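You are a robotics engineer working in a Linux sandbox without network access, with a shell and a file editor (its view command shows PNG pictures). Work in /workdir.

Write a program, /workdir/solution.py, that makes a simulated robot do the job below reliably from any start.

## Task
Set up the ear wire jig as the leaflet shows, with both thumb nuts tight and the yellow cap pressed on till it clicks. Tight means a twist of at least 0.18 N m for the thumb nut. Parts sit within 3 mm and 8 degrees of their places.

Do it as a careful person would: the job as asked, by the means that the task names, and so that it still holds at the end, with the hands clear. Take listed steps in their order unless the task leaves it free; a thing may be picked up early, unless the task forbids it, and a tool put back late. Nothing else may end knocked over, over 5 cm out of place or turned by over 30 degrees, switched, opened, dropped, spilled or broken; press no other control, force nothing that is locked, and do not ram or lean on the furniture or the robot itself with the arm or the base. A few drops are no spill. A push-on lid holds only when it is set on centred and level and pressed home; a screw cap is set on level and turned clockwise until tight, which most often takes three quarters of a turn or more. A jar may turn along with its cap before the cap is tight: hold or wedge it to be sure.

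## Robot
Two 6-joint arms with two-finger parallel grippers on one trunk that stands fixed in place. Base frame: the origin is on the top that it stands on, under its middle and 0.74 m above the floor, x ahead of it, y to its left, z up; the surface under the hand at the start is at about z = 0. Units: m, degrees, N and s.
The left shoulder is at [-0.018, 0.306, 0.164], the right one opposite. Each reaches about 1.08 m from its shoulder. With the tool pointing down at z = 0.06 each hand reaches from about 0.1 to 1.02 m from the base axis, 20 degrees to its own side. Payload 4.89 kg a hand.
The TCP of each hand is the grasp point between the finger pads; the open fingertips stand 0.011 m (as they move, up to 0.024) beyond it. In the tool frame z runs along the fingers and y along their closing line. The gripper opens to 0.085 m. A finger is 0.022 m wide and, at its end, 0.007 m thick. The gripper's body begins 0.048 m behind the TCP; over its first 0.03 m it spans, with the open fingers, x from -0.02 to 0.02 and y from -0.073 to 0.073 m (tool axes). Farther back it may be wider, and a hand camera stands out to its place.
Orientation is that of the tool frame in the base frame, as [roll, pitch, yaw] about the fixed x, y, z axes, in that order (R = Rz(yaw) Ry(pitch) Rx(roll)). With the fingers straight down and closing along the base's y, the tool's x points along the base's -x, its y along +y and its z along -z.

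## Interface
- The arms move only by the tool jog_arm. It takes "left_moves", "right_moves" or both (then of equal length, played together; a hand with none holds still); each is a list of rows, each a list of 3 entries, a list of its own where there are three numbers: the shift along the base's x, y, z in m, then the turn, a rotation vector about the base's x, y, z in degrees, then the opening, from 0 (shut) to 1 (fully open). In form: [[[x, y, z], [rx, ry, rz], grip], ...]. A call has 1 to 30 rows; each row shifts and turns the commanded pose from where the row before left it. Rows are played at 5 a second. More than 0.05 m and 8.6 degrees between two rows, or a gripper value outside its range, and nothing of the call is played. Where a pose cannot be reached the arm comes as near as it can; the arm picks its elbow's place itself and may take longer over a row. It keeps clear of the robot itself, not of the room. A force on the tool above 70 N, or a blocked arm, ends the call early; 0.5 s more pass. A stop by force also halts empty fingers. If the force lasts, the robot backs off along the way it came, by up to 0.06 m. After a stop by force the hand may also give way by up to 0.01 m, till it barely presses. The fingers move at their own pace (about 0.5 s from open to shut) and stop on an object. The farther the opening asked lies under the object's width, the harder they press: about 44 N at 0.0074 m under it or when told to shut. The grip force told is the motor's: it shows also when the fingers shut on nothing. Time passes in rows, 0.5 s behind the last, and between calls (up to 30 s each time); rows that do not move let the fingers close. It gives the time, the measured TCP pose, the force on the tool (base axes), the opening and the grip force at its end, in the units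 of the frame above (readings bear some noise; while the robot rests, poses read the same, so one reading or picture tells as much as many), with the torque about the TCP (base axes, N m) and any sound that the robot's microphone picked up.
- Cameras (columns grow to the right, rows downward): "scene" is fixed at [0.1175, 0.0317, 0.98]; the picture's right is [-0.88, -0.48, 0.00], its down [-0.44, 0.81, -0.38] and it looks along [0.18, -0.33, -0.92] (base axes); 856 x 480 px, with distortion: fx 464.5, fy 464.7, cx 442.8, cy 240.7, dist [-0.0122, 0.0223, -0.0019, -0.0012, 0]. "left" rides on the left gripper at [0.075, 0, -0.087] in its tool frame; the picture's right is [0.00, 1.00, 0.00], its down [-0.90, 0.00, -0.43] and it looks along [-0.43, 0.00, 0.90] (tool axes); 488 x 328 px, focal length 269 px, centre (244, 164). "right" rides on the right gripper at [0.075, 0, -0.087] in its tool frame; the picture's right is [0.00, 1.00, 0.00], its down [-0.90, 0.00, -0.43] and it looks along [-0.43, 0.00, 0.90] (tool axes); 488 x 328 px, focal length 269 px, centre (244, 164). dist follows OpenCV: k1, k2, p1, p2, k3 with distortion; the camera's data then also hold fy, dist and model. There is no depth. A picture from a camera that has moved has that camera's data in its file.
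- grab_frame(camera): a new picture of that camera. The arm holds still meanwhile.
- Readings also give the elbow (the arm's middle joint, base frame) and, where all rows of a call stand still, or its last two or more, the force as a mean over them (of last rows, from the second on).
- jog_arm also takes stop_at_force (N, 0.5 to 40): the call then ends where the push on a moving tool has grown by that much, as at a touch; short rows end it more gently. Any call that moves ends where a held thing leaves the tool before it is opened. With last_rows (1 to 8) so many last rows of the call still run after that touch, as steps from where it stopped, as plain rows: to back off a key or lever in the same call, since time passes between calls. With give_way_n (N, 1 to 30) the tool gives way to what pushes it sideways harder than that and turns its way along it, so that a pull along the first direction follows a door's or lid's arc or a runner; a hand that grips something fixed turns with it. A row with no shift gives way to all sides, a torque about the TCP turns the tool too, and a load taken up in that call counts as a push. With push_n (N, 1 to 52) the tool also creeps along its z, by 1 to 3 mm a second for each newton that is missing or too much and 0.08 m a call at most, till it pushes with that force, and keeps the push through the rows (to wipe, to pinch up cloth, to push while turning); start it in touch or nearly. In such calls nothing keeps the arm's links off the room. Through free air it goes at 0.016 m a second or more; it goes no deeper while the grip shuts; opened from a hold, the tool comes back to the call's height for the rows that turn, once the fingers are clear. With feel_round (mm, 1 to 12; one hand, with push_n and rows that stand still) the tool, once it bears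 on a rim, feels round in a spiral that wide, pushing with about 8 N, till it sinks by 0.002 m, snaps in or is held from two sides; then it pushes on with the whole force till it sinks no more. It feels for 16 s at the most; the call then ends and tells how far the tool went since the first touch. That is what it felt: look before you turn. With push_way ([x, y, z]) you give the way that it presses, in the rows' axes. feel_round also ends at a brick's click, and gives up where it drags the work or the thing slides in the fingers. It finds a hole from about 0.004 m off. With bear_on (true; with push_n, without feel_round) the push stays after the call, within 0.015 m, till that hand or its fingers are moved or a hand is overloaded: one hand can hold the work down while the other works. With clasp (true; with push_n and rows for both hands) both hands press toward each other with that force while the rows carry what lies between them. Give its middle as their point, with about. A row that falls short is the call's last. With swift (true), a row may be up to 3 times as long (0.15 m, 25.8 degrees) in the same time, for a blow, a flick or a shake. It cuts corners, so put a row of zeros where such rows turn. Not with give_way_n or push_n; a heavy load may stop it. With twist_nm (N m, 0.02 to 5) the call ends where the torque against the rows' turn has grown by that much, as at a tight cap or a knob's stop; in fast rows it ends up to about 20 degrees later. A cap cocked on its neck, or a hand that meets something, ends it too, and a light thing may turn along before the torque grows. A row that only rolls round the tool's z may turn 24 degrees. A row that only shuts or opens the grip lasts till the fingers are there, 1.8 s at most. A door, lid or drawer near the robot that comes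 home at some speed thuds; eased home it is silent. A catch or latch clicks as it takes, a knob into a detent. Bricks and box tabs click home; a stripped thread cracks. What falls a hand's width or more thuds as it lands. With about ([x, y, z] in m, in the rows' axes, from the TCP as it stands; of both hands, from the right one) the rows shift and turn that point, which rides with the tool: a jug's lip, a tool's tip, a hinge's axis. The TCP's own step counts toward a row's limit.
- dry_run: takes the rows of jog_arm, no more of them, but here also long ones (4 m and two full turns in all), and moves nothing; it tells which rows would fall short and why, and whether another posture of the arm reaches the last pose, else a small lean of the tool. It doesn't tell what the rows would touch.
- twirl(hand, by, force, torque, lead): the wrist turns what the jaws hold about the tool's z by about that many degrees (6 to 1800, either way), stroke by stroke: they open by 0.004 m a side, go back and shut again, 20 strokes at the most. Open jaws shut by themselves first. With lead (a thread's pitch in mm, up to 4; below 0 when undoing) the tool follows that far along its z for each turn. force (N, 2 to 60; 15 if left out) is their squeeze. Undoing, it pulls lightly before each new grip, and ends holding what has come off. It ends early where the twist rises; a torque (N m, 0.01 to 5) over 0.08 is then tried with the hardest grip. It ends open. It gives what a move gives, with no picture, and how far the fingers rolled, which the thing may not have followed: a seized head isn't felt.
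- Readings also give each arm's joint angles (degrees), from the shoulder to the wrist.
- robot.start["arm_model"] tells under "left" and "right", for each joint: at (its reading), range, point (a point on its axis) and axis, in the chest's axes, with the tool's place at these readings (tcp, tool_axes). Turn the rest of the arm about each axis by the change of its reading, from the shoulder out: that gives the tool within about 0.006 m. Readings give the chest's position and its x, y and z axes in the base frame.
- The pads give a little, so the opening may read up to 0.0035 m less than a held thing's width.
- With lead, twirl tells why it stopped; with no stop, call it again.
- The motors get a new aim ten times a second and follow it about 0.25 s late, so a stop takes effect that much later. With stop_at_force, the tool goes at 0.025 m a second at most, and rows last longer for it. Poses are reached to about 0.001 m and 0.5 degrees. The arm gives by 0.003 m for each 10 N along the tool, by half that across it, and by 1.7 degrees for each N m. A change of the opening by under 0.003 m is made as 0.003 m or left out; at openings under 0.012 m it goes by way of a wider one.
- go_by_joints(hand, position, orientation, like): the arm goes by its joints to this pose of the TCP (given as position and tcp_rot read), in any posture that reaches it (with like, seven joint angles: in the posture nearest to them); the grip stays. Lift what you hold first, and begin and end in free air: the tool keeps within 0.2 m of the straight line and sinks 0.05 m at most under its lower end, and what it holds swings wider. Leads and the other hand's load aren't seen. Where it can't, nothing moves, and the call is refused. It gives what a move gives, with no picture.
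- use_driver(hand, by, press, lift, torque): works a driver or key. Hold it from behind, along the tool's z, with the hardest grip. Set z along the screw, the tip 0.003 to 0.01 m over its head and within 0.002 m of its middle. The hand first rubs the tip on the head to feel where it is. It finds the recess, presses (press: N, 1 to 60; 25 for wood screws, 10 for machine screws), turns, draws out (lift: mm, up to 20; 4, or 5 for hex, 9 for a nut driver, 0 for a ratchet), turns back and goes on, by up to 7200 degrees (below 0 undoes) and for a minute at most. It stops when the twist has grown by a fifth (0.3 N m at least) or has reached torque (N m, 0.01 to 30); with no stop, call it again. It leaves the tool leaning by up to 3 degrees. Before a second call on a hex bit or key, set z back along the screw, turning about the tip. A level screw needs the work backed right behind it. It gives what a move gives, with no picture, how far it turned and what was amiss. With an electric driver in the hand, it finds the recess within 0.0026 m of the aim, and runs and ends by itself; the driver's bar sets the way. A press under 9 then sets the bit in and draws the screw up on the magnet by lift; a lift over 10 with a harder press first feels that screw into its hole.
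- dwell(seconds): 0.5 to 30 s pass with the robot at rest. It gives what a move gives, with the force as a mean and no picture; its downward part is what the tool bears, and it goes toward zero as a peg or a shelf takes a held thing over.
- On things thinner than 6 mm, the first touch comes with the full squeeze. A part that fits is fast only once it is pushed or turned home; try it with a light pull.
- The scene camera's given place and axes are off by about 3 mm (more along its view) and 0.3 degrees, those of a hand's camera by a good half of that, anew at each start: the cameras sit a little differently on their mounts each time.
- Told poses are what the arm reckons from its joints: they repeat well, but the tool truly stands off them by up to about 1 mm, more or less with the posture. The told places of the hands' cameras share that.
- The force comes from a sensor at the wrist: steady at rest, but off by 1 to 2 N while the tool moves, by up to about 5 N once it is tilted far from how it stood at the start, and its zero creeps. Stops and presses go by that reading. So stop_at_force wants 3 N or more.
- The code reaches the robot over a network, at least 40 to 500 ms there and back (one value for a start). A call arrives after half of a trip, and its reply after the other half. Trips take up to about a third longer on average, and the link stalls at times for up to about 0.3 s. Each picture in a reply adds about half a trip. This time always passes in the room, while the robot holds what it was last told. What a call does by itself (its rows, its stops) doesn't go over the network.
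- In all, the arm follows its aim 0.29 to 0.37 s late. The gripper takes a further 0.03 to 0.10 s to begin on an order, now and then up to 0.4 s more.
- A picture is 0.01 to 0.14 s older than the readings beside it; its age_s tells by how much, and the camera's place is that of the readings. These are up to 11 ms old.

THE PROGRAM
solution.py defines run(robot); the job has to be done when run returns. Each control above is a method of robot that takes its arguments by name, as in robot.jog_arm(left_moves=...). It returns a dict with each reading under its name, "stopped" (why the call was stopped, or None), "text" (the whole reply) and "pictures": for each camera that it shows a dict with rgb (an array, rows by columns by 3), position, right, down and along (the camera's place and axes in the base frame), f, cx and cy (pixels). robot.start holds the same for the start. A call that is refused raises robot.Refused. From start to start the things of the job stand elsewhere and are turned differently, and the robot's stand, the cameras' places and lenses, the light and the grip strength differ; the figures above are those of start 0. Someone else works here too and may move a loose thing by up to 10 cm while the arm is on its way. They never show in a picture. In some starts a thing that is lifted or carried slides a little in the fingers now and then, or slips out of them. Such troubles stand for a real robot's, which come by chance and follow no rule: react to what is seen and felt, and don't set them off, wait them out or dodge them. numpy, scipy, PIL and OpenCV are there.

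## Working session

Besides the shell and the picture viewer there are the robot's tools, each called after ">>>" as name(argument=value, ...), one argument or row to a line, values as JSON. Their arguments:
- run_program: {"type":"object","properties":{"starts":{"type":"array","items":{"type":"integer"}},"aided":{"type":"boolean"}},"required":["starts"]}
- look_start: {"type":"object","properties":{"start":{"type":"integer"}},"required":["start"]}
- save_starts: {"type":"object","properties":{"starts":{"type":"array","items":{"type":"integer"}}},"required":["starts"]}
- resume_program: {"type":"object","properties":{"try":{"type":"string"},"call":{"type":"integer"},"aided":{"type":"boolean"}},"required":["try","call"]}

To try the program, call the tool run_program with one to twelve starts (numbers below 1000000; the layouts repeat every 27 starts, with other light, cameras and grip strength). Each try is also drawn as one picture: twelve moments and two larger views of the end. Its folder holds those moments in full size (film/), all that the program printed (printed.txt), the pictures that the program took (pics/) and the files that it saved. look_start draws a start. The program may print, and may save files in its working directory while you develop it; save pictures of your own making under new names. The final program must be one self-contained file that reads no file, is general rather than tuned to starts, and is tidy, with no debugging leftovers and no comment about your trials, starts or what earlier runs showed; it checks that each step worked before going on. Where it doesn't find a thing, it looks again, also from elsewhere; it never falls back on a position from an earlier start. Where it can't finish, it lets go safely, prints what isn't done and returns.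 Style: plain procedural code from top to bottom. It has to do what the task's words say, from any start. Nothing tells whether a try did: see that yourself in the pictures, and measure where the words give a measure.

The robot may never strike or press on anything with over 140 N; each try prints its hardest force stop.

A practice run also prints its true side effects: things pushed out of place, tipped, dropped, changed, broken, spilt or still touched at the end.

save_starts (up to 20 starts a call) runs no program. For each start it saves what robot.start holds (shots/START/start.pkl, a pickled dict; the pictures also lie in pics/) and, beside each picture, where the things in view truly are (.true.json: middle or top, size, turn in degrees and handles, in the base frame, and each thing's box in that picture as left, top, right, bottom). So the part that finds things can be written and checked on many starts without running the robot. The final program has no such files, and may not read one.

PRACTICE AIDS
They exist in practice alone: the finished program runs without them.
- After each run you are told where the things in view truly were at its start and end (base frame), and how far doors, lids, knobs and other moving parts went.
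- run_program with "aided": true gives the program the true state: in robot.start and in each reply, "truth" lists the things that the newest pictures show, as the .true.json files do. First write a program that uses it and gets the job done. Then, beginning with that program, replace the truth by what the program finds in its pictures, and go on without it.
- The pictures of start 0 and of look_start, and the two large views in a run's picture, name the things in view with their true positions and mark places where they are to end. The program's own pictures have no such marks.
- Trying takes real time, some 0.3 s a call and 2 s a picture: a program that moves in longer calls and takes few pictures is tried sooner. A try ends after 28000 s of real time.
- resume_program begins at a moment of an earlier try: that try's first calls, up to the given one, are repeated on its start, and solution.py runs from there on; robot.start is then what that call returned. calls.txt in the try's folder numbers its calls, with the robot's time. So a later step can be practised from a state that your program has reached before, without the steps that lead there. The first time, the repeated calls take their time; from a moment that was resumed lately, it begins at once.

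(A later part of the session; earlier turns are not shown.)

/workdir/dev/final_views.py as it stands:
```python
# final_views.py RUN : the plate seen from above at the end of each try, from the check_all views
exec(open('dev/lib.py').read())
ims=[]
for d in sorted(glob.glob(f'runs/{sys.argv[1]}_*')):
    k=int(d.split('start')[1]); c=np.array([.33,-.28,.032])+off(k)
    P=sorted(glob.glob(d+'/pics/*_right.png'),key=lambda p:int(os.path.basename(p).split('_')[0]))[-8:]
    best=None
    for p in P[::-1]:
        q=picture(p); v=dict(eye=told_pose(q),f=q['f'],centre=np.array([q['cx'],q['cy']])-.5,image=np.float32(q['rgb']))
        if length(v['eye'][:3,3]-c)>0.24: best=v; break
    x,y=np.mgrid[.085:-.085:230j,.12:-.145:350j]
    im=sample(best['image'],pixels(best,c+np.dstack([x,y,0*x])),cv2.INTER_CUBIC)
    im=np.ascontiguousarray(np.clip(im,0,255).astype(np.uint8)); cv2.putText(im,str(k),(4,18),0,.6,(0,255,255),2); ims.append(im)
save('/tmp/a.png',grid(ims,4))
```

View /tmp/a.png

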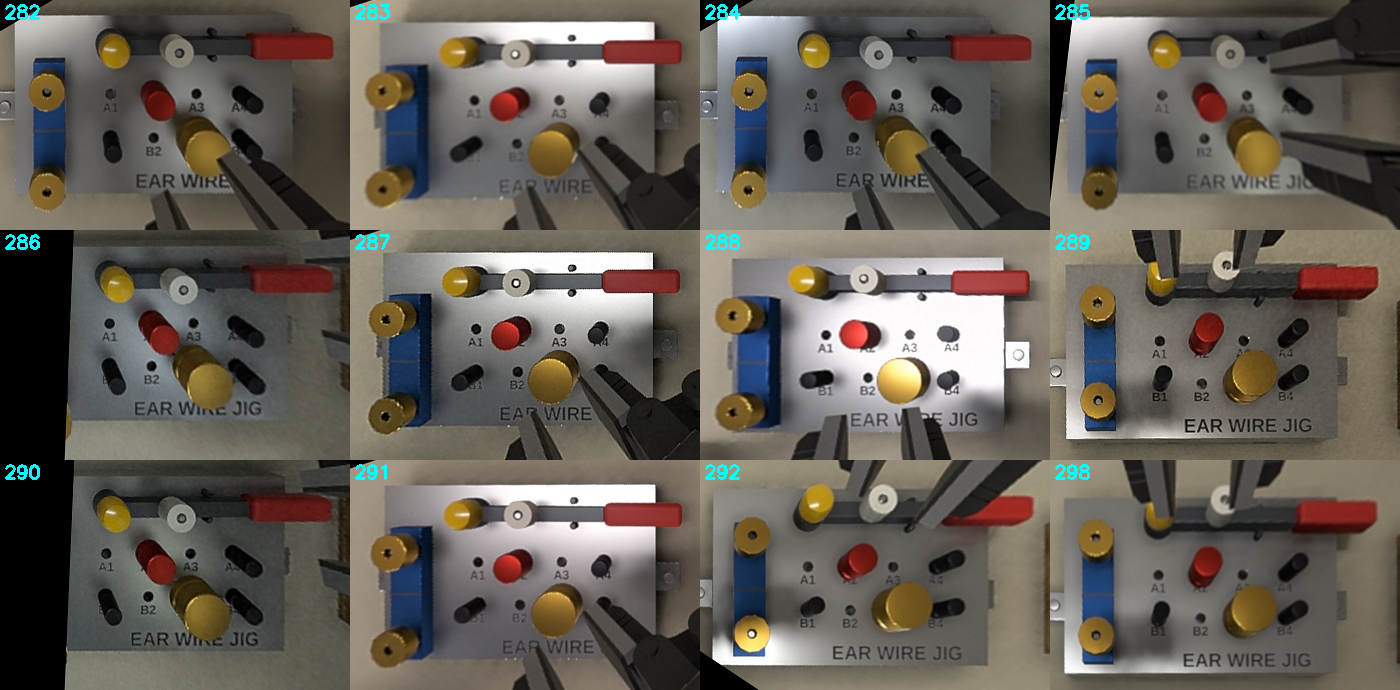

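>>> run_program(
  starts=[293,294,295,296,297,299,300,301,302,303,304,305],
)

```text
start 293: the program ran to its end; ended at 1187 s after 616 calls; force stops 0; side effects: none; picture: runs/067_start293/film.png
truly, at the start (base frame, m): large former middle [0.385, -0.483, 0.017], turned -153.0 degrees; small former middle [0.467, -0.433, 0.017], turned -104.0 degrees; stop peg middle [0.201, -0.438, 0.017], turned -75.0 degrees; stop peg middle [0.467, -0.504, 0.017], turned 46.0 degrees; stop peg middle [0.26, -0.452, 0.017], turned 94.0 degrees; wire guide middle [0.432, -0.181, 0.006], turned -106.0 degrees; bending lever middle [0.417, -0.332, 0.013], turned -92.0 degrees; nylon roller middle [0.199, 0.063, 0.007], turned -122.0 degrees; thumb nut middle [0.16, -0.272, 0.008], turned 128.0 degrees; thumb nut middle [0.213, -0.353, 0.008], turned 41.0 degrees; pivot cap middle [0.285, -0.1, 0.008], turned -41.0 degrees; ladybird head middle [0.427, 0.075, 0.006], turned -90.0 degrees; ladybird eye middle [0.491, 0.056, 0.007], turned 90.0 degrees; right wing case middle [0.312, 0.087, 0.006], turned -90.0 degrees; ladybird eye middle [0.491, 0.106, 0.007], turned 90.0 degrees; ladybird spot middle [0.491, 0.158, 0.007], turned 90.0 degrees
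truly, at the end (base frame, m): large former middle [0.305, -0.364, 0.023], turned -78.0 degrees; small former middle [0.338, -0.33, 0.023], turned -89.0 degrees; stop peg middle [0.338, -0.398, 0.023], turned -101.0 degrees; stop peg middle [0.304, -0.398, 0.023], turned 32.0 degrees; stop peg middle [0.305, -0.296, 0.023], turned 20.0 degrees; wire guide middle [0.318, -0.248, 0.026], turned -90.0 degrees; bending lever middle [0.378, -0.373, 0.033], turned -90.0 degrees; nylon roller middle [0.378, -0.341, 0.039], turned 159.0 degrees; thumb nut middle [0.283, -0.248, 0.039], turned 56.0 degrees; thumb nut middle [0.351, -0.248, 0.039], turned -4.0 degrees; pivot cap middle [0.377, -0.296, 0.04], turned -71.0 degrees; leaflet middle [0.63, 0.38, 0.133], turned -90.0 degrees; ladybird feeler middle [0.456, 0.552, 0.005], turned 0.0 degrees; ladybird feeler middle [0.366, 0.552, 0.005], turned 0.0 degrees; ladybird leg middle [0.444, 0.611, 0.005], turned 0.0 degrees; leaf plaque middle [0.373, 0.38, 0.018], turned -90.0 degrees
A thumb nut is tightened to 0.40 N m.
A thumb nut is tightened to 0.40 N m.
Trying the stop peg again: the stop peg did not come along.
The jig is set up.

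start 294: the program ran to its end; ended at 1129 s after 541 calls; force stops 0; side effects: none; picture: runs/067_start294/film.png
truly, at the start (base frame, m): large former middle [0.477, -0.417, 0.017], turned -162.0 degrees; small former middle [0.506, -0.646, 0.017], turned -152.0 degrees; stop peg middle [0.489, -0.275, 0.017], turned -109.0 degrees; wire guide middle [0.524, -0.03, 0.006], turned -152.0 degrees; bending lever middle [0.335, -0.141, 0.013], turned 180.0 degrees; nylon roller middle [0.222, -0.015, 0.007], turned 161.0 degrees; thumb nut middle [0.426, -0.35, 0.008], turned -178.0 degrees; thumb nut middle [0.177, -0.276, 0.008], turned -12.0 degrees; pivot cap middle [0.198, -0.124, 0.008], turned 61.0 degrees; ladybird eye middle [0.491, 0.106, 0.007], turned 90.0 degrees; ladybird head middle [0.427, 0.125, 0.006], turned -90.0 degrees; ladybird eye middle [0.491, 0.156, 0.007], turned 90.0 degrees; ladybird spot middle [0.491, 0.208, 0.007], turned 90.0 degrees; right wing case middle [0.312, 0.137, 0.006], turned -90.0 degrees; ladybird collar middle [0.426, 0.23, 0.006], turned -90.0 degrees; leaflet middle [0.624, -0.315, 0.133], turned -92.0 degrees
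truly, at the end (base frame, m): large former middle [0.304, -0.313, 0.023], turned 168.0 degrees; small former middle [0.338, -0.28, 0.023], turned 13.0 degrees; stop peg middle [0.304, -0.347, 0.023], turned 27.0 degrees; stop peg middle [0.338, -0.348, 0.023], turned -169.0 degrees; stop peg middle [0.304, -0.246, 0.023], turned 172.0 degrees; wire guide middle [0.317, -0.197, 0.026], turned -90.0 degrees; bending lever middle [0.377, -0.322, 0.033], turned -90.0 degrees; nylon roller middle [0.376, -0.291, 0.039], turned 115.0 degrees; thumb nut middle [0.351, -0.198, 0.039], turned -156.0 degrees; thumb nut middle [0.283, -0.198, 0.039], turned -80.0 degrees; pivot cap middle [0.377, -0.246, 0.04], turned 31.0 degrees; leaflet middle [0.63, 0.43, 0.133], turned -90.0 degrees
A thumb nut is tightened to 0.40 N m.
A thumb nut is tightened to 0.40 N m.
The jig is set up.

start 295: the program ran to its end; ended at 1246 s after 609 calls; force stops 0; side effects: none; picture: runs/067_start295/film.png
truly, at the start (base frame, m): large former middle [0.238, -0.707, 0.017], turned -90.0 degrees; small former middle [0.24, -0.563, 0.017], turned 108.0 degrees; stop peg middle [0.473, -0.743, 0.017], turned 12.0 degrees; stop peg middle [0.243, -0.632, 0.017], turned -33.0 degrees; stop peg middle [0.474, -0.798, 0.017], turned 111.0 degrees; wire guide middle [0.147, -0.125, 0.006], turned 18.0 degrees; bending lever middle [0.435, -0.419, 0.013], turned 85.0 degrees; nylon roller middle [0.241, -0.353, 0.007], turned 124.0 degrees; thumb nut middle [0.267, -0.249, 0.008], turned 139.0 degrees; thumb nut middle [0.191, -0.505, 0.008], turned 124.0 degrees; pivot cap middle [0.188, -0.389, 0.008], turned 87.0 degrees; ladybird eye middle [0.491, -0.094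, 0.007], turned 90.0 degrees; ladybird eye middle [0.491, -0.044, 0.007], turned 90.0 degrees; ladybird head middle [0.427, -0.075, 0.006], turned -90.0 degrees; ladybird spot middle [0.491, 0.008, 0.007], turned 90.0 degrees; ladybird collar middle [0.426, 0.03, 0.006], turned -90.0 degrees
truly, at the end (base frame, m): large former middle [0.304, -0.514, 0.023], turned -115.0 degrees; small former middle [0.339, -0.48, 0.023], turned 47.0 degrees; stop peg middle [0.304, -0.548, 0.023], turned 11.0 degrees; stop peg middle [0.305, -0.446, 0.023], turned 11.0 degrees; stop peg middle [0.338, -0.548, 0.023], turned 111.0 degrees; wire guide middle [0.317, -0.398, 0.026], turned -90.0 degrees; bending lever middle [0.378, -0.522, 0.033], turned -90.0 degrees; nylon roller middle [0.378, -0.491, 0.039], turned -163.0 degrees; thumb nut middle [0.283, -0.398, 0.039], turned 156.0 degrees; thumb nut middle [0.351, -0.398, 0.039], turned 157.0 degrees; pivot cap middle [0.377, -0.446, 0.04], turned 116.0 degrees; ladybird feeler middle [0.456, 0.402, 0.005], turned 0.0 degrees; right wing case middle [0.312, -0.063, 0.006], turned -90.0 degrees; ladybird head middle [0.427, -0.075, 0.006], turned -90.0 degrees
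A thumb nut is tightened to 0.40 N m.
Trying the thumb nut again: the thumb nut is no longer where it was.
A thumb nut is tightened to 0.40 N m.
The jig is set up.

start 296: the program ran to its end; ended at 2929 s after 1180 calls; force stops 0; side effects: none; picture: runs/067_start296/film.png
truly, at the start (base frame, m): large former middle [0.339, -0.348, 0.023], turned 122.0 degrees; stop peg middle [0.396, -0.49, 0.006], turned -1.0 degrees; stop peg middle [0.302, -0.63, 0.017], turned -96.0 degrees; stop peg middle [0.431, -0.399, 0.017], turned -100.0 degrees; wire guide middle [0.35, -0.061, 0.006], turned 136.0 degrees; bending lever middle [0.454, -0.214, 0.013], turned 100.0 degrees; nylon roller middle [0.171, -0.031, 0.007], turned 120.0 degrees; thumb nut middle [0.198, -0.193, 0.008], turned 44.0 degrees; thumb nut middle [0.468, -0.006, 0.008], turned -69.0 degrees; pivot cap middle [0.112, -0.055, 0.008], turned -28.0 degrees; leaflet middle [0.599, -0.378, 0.133], turned -90.0 degrees; ladybird head middle [0.427, 0.125, 0.006], turned -90.0 degrees; ladybird eye middle [0.491, 0.106, 0.007], turned 90.0 degrees; right wing case middle [0.312, 0.137, 0.006], turned -90.0 degrees; ladybird eye middle [0.491, 0.156, 0.007], turned 90.0 degrees; ladybird spot middle [0.491, 0.208, 0.007], turned 90.0 degrees
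truly, at the end (base frame, m): large former middle [0.304, -0.313, 0.023], turned 106.0 degrees; small former middle [0.338, -0.28, 0.023], turned -158.0 degrees; stop peg middle [0.304, -0.348, 0.023], turned 139.0 degrees; stop peg middle [0.338, -0.348, 0.023], turned -171.0 degrees; stop peg middle [0.304, -0.246, 0.023], turned -70.0 degrees; wire guide middle [0.318, -0.198, 0.026], turned 90.0 degrees; bending lever middle [0.378, -0.322, 0.033], turned -90.0 degrees; nylon roller middle [0.378, -0.29, 0.039], turned 70.0 degrees; thumb nut middle [0.351, -0.198, 0.039], turned 26.0 degrees; thumb nut middle [0.283, -0.198, 0.039], turned -79.0 degrees; pivot cap middle [0.377, -0.246, 0.04], turned -59.0 degrees; leaflet middle [0.63, 0.43, 0.133], turned -90.0 degrees; leaf plaque middle [0.373, 0.43, 0.018], turned -90.0 degrees; leaflet middle [0.599, -0.378, 0.133], turned -90.0 degrees
Trying the thumb nut again: the thumb nut is no longer where it was.
A thumb nut is tightened to 0.40 N m.
A thumb nut is tightened to 0.40 N m.
The jig is set up.

start 297: the program ran to its end; ended at 1181 s after 618 calls; force stops 0; side effects: none; picture: runs/067_start297/film.png
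truly, at the start (base frame, m): large former middle [0.427, -0.415, 0.017], turned -87.0 degrees; small former middle [0.226, -0.36, 0.017], turned 174.0 degrees; stop peg middle [0.214, -0.279, 0.017], turned 153.0 degrees; stop peg middle [0.495, -0.353, 0.017], turned 142.0 degrees; wire guide middle [0.182, -0.21, 0.006], turned 130.0 degrees; bending lever middle [0.445, -0.198, 0.013], turned 88.0 degrees; nylon roller middle [0.14, -0.134, 0.007], turned -178.0 degrees; thumb nut middle [0.377, -0.006, 0.008], turned 9.0 degrees; thumb nut middle [0.255, 0.071, 0.008], turned 25.0 degrees; pivot cap middle [0.367, -0.066, 0.008], turned -39.0 degrees; ladybird eye middle [0.491, 0.106, 0.007], turned 90.0 degrees; ladybird eye middle [0.491, 0.156, 0.007], turned 90.0 degrees; ladybird head middle [0.427, 0.125, 0.006], turned -90.0 degrees; leaflet middle [0.625, -0.297, 0.133], turned -90.0 degrees; ladybird spot middle [0.491, 0.208, 0.007], turned 90.0 degrees; ladybird collar middle [0.426, 0.23, 0.006], turned -90.0 degrees
truly, at the end (base frame, m): large former middle [0.305, -0.314, 0.023], turned -117.0 degrees; small former middle [0.338, -0.28, 0.023], turned 129.0 degrees; stop peg middle [0.304, -0.246, 0.023], turned 153.0 degrees; stop peg middle [0.338, -0.348, 0.023], turned -174.0 degrees; stop peg middle [0.305, -0.347, 0.023], turned -52.0 degrees; wire guide middle [0.317, -0.198, 0.026], turned 90.0 degrees; bending lever middle [0.376, -0.322, 0.033], turned -90.0 degrees; nylon roller middle [0.376, -0.291, 0.039], turned 137.0 degrees; thumb nut middle [0.283, -0.198, 0.039], turned -37.0 degrees; thumb nut middle [0.351, -0.198, 0.039], turned -21.0 degrees; pivot cap middle [0.377, -0.246, 0.04], turned -69.0 degrees; leaflet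 middle [0.63, 0.43, 0.133], turned -90.0 degrees; leaf plaque middle [0.373, 0.43, 0.018], turned -90.0 degrees; ladybird feeler middle [0.366, 0.602, 0.005], turned 0.0 degrees
Trying the thumb nut again: the fingers did not close on the thumb nut.
A thumb nut is tightened to 0.40 N m.
A thumb nut is tightened to 0.40 N m.
The jig is set up.

start 299: the program ran to its end; ended at 1147 s after 567 calls; force stops 0; side effects: none; picture: runs/067_start299/film.png
truly, at the start (base frame, m): large former middle [0.433, -0.58, 0.017], turned 89.0 degrees; small former middle [0.453, -0.821, 0.017], turned -54.0 degrees; stop peg middle [0.182, -0.683, 0.017], turned 67.0 degrees; stop peg middle [0.204, -0.818, 0.017], turned 86.0 degrees; stop peg middle [0.229, -0.666, 0.017], turned 124.0 degrees; wire guide middle [0.453, -0.699, 0.006], turned -68.0 degrees; nylon roller middle [0.419, -0.418, 0.007], turned -135.0 degrees; thumb nut middle [0.347, -0.406, 0.008], turned 162.0 degrees; pivot cap middle [0.209, -0.614, 0.008], turned 147.0 degrees; leaflet middle [0.63, 0.13, 0.133], turned -90.0 degrees; ladybird spot middle [0.491, -0.04, 0.007], turned 90.0 degrees; ladybird spot middle [0.491, -0.092, 0.007], turned 90.0 degrees; ladybird collar middle [0.427, -0.07, 0.006], turned -90.0 degrees; ladybird eye middle [0.491, -0.144, 0.007], turned 90.0 degrees; ladybird eye middle [0.491, -0.194, 0.007], turned 90.0 degrees; ladybird head middle [0.427, -0.175, 0.006], turned -90.0 degrees
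truly, at the end (base frame, m): large former middle [0.304, -0.614, 0.023], turned -71.0 degrees; small former middle [0.338, -0.58, 0.023], turned -54.0 degrees; stop peg middle [0.305, -0.648, 0.023], turned 97.0 degrees; stop peg middle [0.304, -0.546, 0.023], turned -168.0 degrees; stop peg middle [0.339, -0.648, 0.023], turned 155.0 degrees; wire guide middle [0.317, -0.498, 0.026], turned -90.0 degrees; bending lever middle [0.378, -0.623, 0.033], turned -90.0 degrees; nylon roller middle [0.378, -0.591, 0.039], turned -163.0 degrees; thumb nut middle [0.283, -0.498, 0.039], turned 138.0 degrees; thumb nut middle [0.351, -0.498, 0.039], turned 149.0 degrees; pivot cap middle [0.377, -0.546, 0.04], turned 72.0 degrees; right wing case middle [0.312, -0.163, 0.006], turned -90.0 degrees; ladybird head middle [0.427, -0.175, 0.006], turned -90.0 degrees; ladybird leg middle [0.444, 0.408, 0.005], turned 0.0 degrees; ladybird leg middle [0.334, 0.408, 0.005], turned 0.0 degrees; left wing case middle [0.312, -0.067, 0.006], turned -90.0 degrees
A thumb nut is tightened to 0.40 N m.
A thumb nut is tightened to 0.40 N m.
The jig is set up.

start 300: the program ran to its end; ended at 1150 s after 605 calls; force stops 0; side effects: none; picture: runs/067_start300/film.png
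truly, at the start (base frame, m): large former middle [0.369, -0.417, 0.017], turned -120.0 degrees; stop peg middle [0.264, -0.42, 0.017], turned 18.0 degrees; stop peg middle [0.478, -0.205, 0.017], turned -34.0 degrees; wire guide middle [0.176, -0.289, 0.006], turned 103.0 degrees; bending lever middle [0.453, -0.488, 0.013], turned -103.0 degrees; nylon roller middle [0.438, -0.245, 0.007], turned -116.0 degrees; thumb nut middle [0.263, -0.068, 0.008], turned 179.0 degrees; thumb nut middle [0.297, 0.043, 0.008], turned 91.0 degrees; pivot cap middle [0.272, -0.118, 0.008], turned -107.0 degrees; ladybird head middle [0.427, 0.125, 0.006], turned -90.0 degrees; ladybird eye middle [0.491, 0.106, 0.007], turned 90.0 degrees; right wing case middle [0.312, 0.137, 0.006], turned -90.0 degrees; leaflet middle [0.613, -0.227, 0.133], turned -91.0 degrees; ladybird eye middle [0.491, 0.156, 0.007], turned 90.0 degrees; ladybird spot middle [0.491, 0.208, 0.007], turned 90.0 degrees; ladybird collar middle [0.426, 0.23, 0.006], turned -90.0 degrees
truly, at the end (base frame, m): large former middle [0.304, -0.314, 0.023], turned 150.0 degrees; small former middle [0.338, -0.28, 0.023], turned -158.0 degrees; stop peg middle [0.339, -0.348, 0.023], turned -12.0 degrees; stop peg middle [0.305, -0.348, 0.023], turned -125.0 degrees; stop peg middle [0.304, -0.246, 0.023], turned 158.0 degrees; wire guide middle [0.317, -0.198, 0.026], turned 90.0 degrees; bending lever middle [0.377, -0.323, 0.033], turned -90.0 degrees; nylon roller middle [0.377, -0.291, 0.039], turned -132.0 degrees; thumb nut middle [0.283, -0.198, 0.039], turned 144.0 degrees; thumb nut middle [0.351, -0.198, 0.039], turned 70.0 degrees; pivot cap middle [0.377, -0.246, 0.04], turned -150.0 degrees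; leaflet middle [0.63, 0.43, 0.133], turned -90.0 degrees; leaflet middle [0.613, -0.227, 0.133], turned -91.0 degrees
A thumb nut is tightened to 0.40 N m.
A thumb nut is tightened to 0.40 N m.
Trying the pivot cap again: the fingers did not close on the pivot cap.
The jig is set up.

start 301: the program ran to its end; ended at 1641 s after 706 calls; force stops 0; side effects: none; picture: runs/067_start301/film.png
truly, at the start (base frame, m): large former middle [0.097, -0.696, 0.017], turned -119.0 degrees; small former middle [0.463, -0.468, 0.017], turned -93.0 degrees; stop peg middle [0.368, -0.719, 0.006], turned 0.0 degrees; stop peg middle [0.121, -0.879, 0.017], turned -100.0 degrees; stop peg middle [0.43, -0.583, 0.006], turned 89.0 degrees; wire guide middle [0.327, -0.359, 0.006], turned -138.0 degrees; bending lever middle [0.163, -0.594, 0.013], turned -88.0 degrees; nylon roller middle [0.48, -0.558, 0.007], turned 76.0 degrees; thumb nut middle [0.219, -0.281, 0.008], turned -149.0 degrees; pivot cap middle [0.196, -0.213, 0.008], turned -140.0 degrees; leaflet middle [0.63, 0.13, 0.133], turned -90.0 degrees; ladybird spot middle [0.491, -0.04, 0.007], turned 90.0 degrees; ladybird spot middle [0.491, -0.092, 0.007], turned 90.0 degrees; ladybird collar middle [0.427, -0.07, 0.006], turned -90.0 degrees; ladybird eye middle [0.491, -0.144, 0.007], turned 90.0 degrees; ladybird eye middle [0.491, -0.194, 0.007], turned 90.0 degrees
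truly, at the end (base frame, m): large former middle [0.304, -0.614, 0.023], turned -74.0 degrees; small former middle [0.338, -0.58, 0.023], turned -123.0 degrees; stop peg middle [0.304, -0.546, 0.023], turned 41.0 degrees; stop peg middle [0.339, -0.648, 0.023], turned -55.0 degrees; stop peg middle [0.305, -0.648, 0.023], turned -116.0 degrees; wire guide middle [0.317, -0.498, 0.026], turned -90.0 degrees; bending lever middle [0.377, -0.622, 0.033], turned -90.0 degrees; nylon roller middle [0.377, -0.591, 0.039], turned 62.0 degrees; thumb nut middle [0.351, -0.498, 0.039], turned 68.0 degrees; thumb nut middle [0.283, -0.498, 0.039], turned 174.0 degrees; pivot cap middle [0.377, -0.546, 0.04], turned -75.0 degrees; right wing case middle [0.312, -0.163, 0.006], turned -90.0 degrees; ladybird head middle [0.427, -0.175, 0.006], turned -90.0 degrees; ladybird leg middle [0.444, 0.408, 0.005], turned 0.0 degrees; ladybird leg middle [0.334, 0.408, 0.005], turned 0.0 degrees; left wing case middle [0.312, -0.067, 0.006], turned -90.0 degrees
A thumb nut is tightened to 0.40 N m.
A thumb nut is tightened to 0.40 N m.
The jig is set up.

start 302: the program ran to its end; ended at 1388 s after 611 calls; force stops 0; side effects: none; picture: runs/067_start302/film.png
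truly, at the start (base frame, m): large former middle [0.308, -0.433, 0.017], turned -99.0 degrees; small former middle [0.444, -0.458, 0.017], turned 153.0 degrees; stop peg middle [0.488, -0.214, 0.017], turned -1.0 degrees; stop peg middle [0.193, -0.624, 0.017], turned -30.0 degrees; stop peg middle [0.547, -0.484, 0.017], turned 169.0 degrees; wire guide middle [0.194, 0.035, 0.006], turned 127.0 degrees; bending lever middle [0.139, -0.27, 0.013], turned -76.0 degrees; nylon roller middle [0.304, -0.059, 0.007], turned 129.0 degrees; thumb nut middle [0.48, -0.171, 0.008], turned 77.0 degrees; thumb nut middle [0.246, -0.091, 0.008], turned -145.0 degrees; pivot cap middle [0.233, -0.269, 0.008], turned -137.0 degrees; ladybird head middle [0.427, 0.125, 0.006], turned -90.0 degrees; ladybird eye middle [0.491, 0.106, 0.007], turned 90.0 degrees; right wing case middle [0.312, 0.137, 0.006], turned -90.0 degrees; ladybird eye middle [0.491, 0.156, 0.007], turned 90.0 degrees; leaflet middle [0.63, -0.234, 0.133], turned -89.0 degrees
truly, at the end (base frame, m): large former middle [0.305, -0.313, 0.023], turned -145.0 degrees; small former middle [0.338, -0.28, 0.023], turned -177.0 degrees; stop peg middle [0.338, -0.347, 0.023], turned -76.0 degrees; stop peg middle [0.304, -0.348, 0.023], turned 45.0 degrees; stop peg middle [0.304, -0.246, 0.023], turned -161.0 degrees; wire guide middle [0.317, -0.198, 0.026], turned 90.0 degrees; bending lever middle [0.377, -0.323, 0.033], turned -90.0 degrees; nylon roller middle [0.377, -0.291, 0.039], turned 84.0 degrees; thumb nut middle [0.351, -0.198, 0.039], turned 116.0 degrees; thumb nut middle [0.283, -0.198, 0.039], turned -169.0 degrees; pivot cap middle [0.377, -0.246, 0.04], turned -142.0 degrees; leaflet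 middle [0.63, 0.43, 0.133], turned -90.0 degrees; leaf plaque middle [0.373, 0.43, 0.018], turned -90.0 degrees
A thumb nut is tightened to 0.37 N m.
A thumb nut is tightened to 0.37 N m.
Trying the pivot cap again: the fingers did not close on the pivot cap.
The jig is set up.

start 303: the program ran to its end; ended at 1240 s after 622 calls; force stops 0; side effects: none; picture: runs/067_start303/film.png
truly, at the start (base frame, m): large former middle [0.463, -0.476, 0.017], turned 22.0 degrees; small former middle [0.486, -0.416, 0.017], turned -22.0 degrees; stop peg middle [0.42, -0.416, 0.017], turned 157.0 degrees; stop peg middle [0.307, -0.621, 0.017], turned 164.0 degrees; stop peg middle [0.239, -0.364, 0.017], turned -59.0 degrees; wire guide middle [0.35, 0.023, 0.006], turned -90.0 degrees; bending lever middle [0.452, -0.28, 0.013], turned 116.0 degrees; nylon roller middle [0.267, -0.057, 0.007], turned -100.0 degrees; thumb nut middle [0.116, -0.001, 0.008], turned 60.0 degrees; thumb nut middle [0.194, 0.087, 0.008], turned -1.0 degrees; pivot cap middle [0.472, -0.082, 0.008], turned 19.0 degrees; ladybird eye middle [0.491, 0.106, 0.007], turned 90.0 degrees; ladybird head middle [0.427, 0.125, 0.006], turned -90.0 degrees; leaflet middle [0.621, -0.276, 0.133], turned -89.0 degrees; ladybird eye middle [0.491, 0.156, 0.007], turned 90.0 degrees; right wing case middle [0.312, 0.137, 0.006], turned -90.0 degrees
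truly, at the end (base frame, m): large former middle [0.304, -0.314, 0.023], turned -23.0 degrees; small former middle [0.338, -0.28, 0.023], turned -176.0 degrees; stop peg middle [0.305, -0.348, 0.023], turned 141.0 degrees; stop peg middle [0.339, -0.348, 0.023], turned 89.0 degrees; stop peg middle [0.304, -0.245, 0.023], turned -104.0 degrees; wire guide middle [0.317, -0.197, 0.026], turned -90.0 degrees; bending lever middle [0.377, -0.322, 0.033], turned -90.0 degrees; nylon roller middle [0.377, -0.291, 0.039], turned -146.0 degrees; thumb nut middle [0.351, -0.198, 0.039], turned 12.0 degrees; thumb nut middle [0.283, -0.198, 0.039], turned -56.0 degrees; pivot cap middle [0.377, -0.246, 0.04], turned 3.0 degrees; leaflet middle [0.63, 0.43, 0.133], turned -90.0 degrees; leaf plaque middle [0.373, 0.43, 0.018], turned -90.0 degrees; ladybird feeler middle [0.456, 0.602, 0.005], turned 0.0 degrees; ladybird feeler middle [0.366, 0.602, 0.005], turned 0.0 degrees; ladybird leg middle [0.444, 0.661, 0.005], turned 0.0 degrees
A thumb nut is tightened to 0.36 N m.
A thumb nut is tightened to 0.39 N m.
Trying the small former again: the fingers did not close on the small former.
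The jig is set up.

start 304: the program ran to its end; ended at 1153 s after 551 calls; force stops 0; side effects: none; picture: runs/067_start304/film.png
truly, at the start (base frame, m): large former middle [0.228, -0.447, 0.017], turned -60.0 degrees; small former middle [0.213, -0.632, 0.017], turned 116.0 degrees; stop peg middle [0.388, -0.61, 0.017], turned 150.0 degrees; stop peg middle [0.434, -0.411, 0.017], turned -132.0 degrees; wire guide middle [0.353, -0.003, 0.006], turned -15.0 degrees; bending lever middle [0.451, -0.281, 0.013], turned -90.0 degrees; nylon roller middle [0.199, 0.035, 0.007], turned -75.0 degrees; thumb nut middle [0.168, -0.233, 0.008], turned -82.0 degrees; thumb nut middle [0.364, -0.132, 0.008], turned 2.0 degrees; pivot cap middle [0.11, -0.099, 0.008], turned -127.0 degrees; ladybird eye middle [0.491, 0.106, 0.007], turned 90.0 degrees; ladybird eye middle [0.491, 0.156, 0.007], turned 90.0 degrees; leaflet middle [0.59, -0.297, 0.133], turned -92.0 degrees; ladybird head middle [0.427, 0.125, 0.006], turned -90.0 degrees; ladybird spot middle [0.491, 0.208, 0.007], turned 90.0 degrees; ladybird collar middle [0.426, 0.23, 0.006], turned -90.0 degrees
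truly, at the end (base frame, m): large former middle [0.305, -0.314, 0.023], turned -105.0 degrees; small former middle [0.338, -0.28, 0.023], turned -139.0 degrees; stop peg middle [0.304, -0.245, 0.023], turned -143.0 degrees; stop peg middle [0.305, -0.347, 0.023], turned 136.0 degrees; stop peg middle [0.338, -0.348, 0.023], turned -162.0 degrees; wire guide middle [0.317, -0.198, 0.026], turned -90.0 degrees; bending lever middle [0.378, -0.323, 0.033], turned -89.0 degrees; nylon roller middle [0.377, -0.291, 0.039], turned -135.0 degrees; thumb nut middle [0.283, -0.198, 0.039], turned -151.0 degrees; thumb nut middle [0.351, -0.198, 0.039], turned -19.0 degrees; pivot cap middle [0.377, -0.246, 0.04], turned -172.0 degrees; leaflet middle [0.63, 0.43, 0.133], turned -90.0 degrees; leaf plaque middle [0.373, 0.43, 0.018], turned -90.0 degrees; leaflet middle [0.59, -0.297, 0.133], turned -92.0 degrees; ladybird feeler middle [0.456, 0.602, 0.005], turned 0.0 degrees
A thumb nut is tightened to 0.40 N m.
A thumb nut is tightened to 0.40 N m.
The jig is set up.

start 305: the program ran to its end; ended at 1273 s after 635 calls; force stops 0; side effects: none; picture: runs/067_start305/film.png
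truly, at the start (base frame, m): large former middle [0.458, -0.609, 0.017], turned -26.0 degrees; stop peg middle [0.202, -0.311, 0.017], turned -139.0 degrees; stop peg middle [0.451, -0.457, 0.017], turned -153.0 degrees; stop peg middle [0.413, -0.75, 0.017], turned 43.0 degrees; wire guide middle [0.27, -0.072, 0.006], turned -88.0 degrees; bending lever middle [0.472, -0.119, 0.013], turned 46.0 degrees; nylon roller middle [0.234, -0.263, 0.007], turned -21.0 degrees; thumb nut middle [0.069, -0.181, 0.008], turned 160.0 degrees; thumb nut middle [0.363, -0.117, 0.008], turned 164.0 degrees; pivot cap middle [0.305, -0.146, 0.008], turned -138.0 degrees; ladybird head middle [0.427, 0.025, 0.006], turned -90.0 degrees; right wing case middle [0.312, 0.037, 0.006], turned -90.0 degrees; ladybird eye middle [0.491, 0.006, 0.007], turned 90.0 degrees; ladybird eye middle [0.491, 0.056, 0.007], turned 90.0 degrees; ladybird collar middle [0.426, 0.13, 0.006], turned -90.0 degrees; ladybird spot middle [0.491, 0.108, 0.007], turned 90.0 degrees
truly, at the end (base frame, m): large former middle [0.304, -0.414, 0.023], turned -11.0 degrees; small former middle [0.338, -0.38, 0.023], turned -160.0 degrees; stop peg middle [0.304, -0.346, 0.023], turned -139.0 degrees; stop peg middle [0.304, -0.448, 0.023], turned -168.0 degrees; stop peg middle [0.338, -0.448, 0.023], turned 73.0 degrees; wire guide middle [0.317, -0.298, 0.026], turned -90.0 degrees; bending lever middle [0.377, -0.423, 0.033], turned -90.0 degrees; nylon roller middle [0.377, -0.392, 0.039], turned 54.0 degrees; thumb nut middle [0.351, -0.298, 0.039], turned 147.0 degrees; thumb nut middle [0.283, -0.298, 0.039], turned 115.0 degrees; pivot cap middle [0.377, -0.346, 0.04], turned 176.0 degrees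; leaflet middle [0.63, 0.33, 0.133], turned -90.0 degrees
A thumb nut is tightened to 0.40 N m.
A thumb nut is tightened to 0.40 N m.
Trying the stop peg again: the stop peg did not come along.
The jig is set up.
```

```bash
cd /workdir; python dev/final_views.py 067
```

```text
(no output)
```

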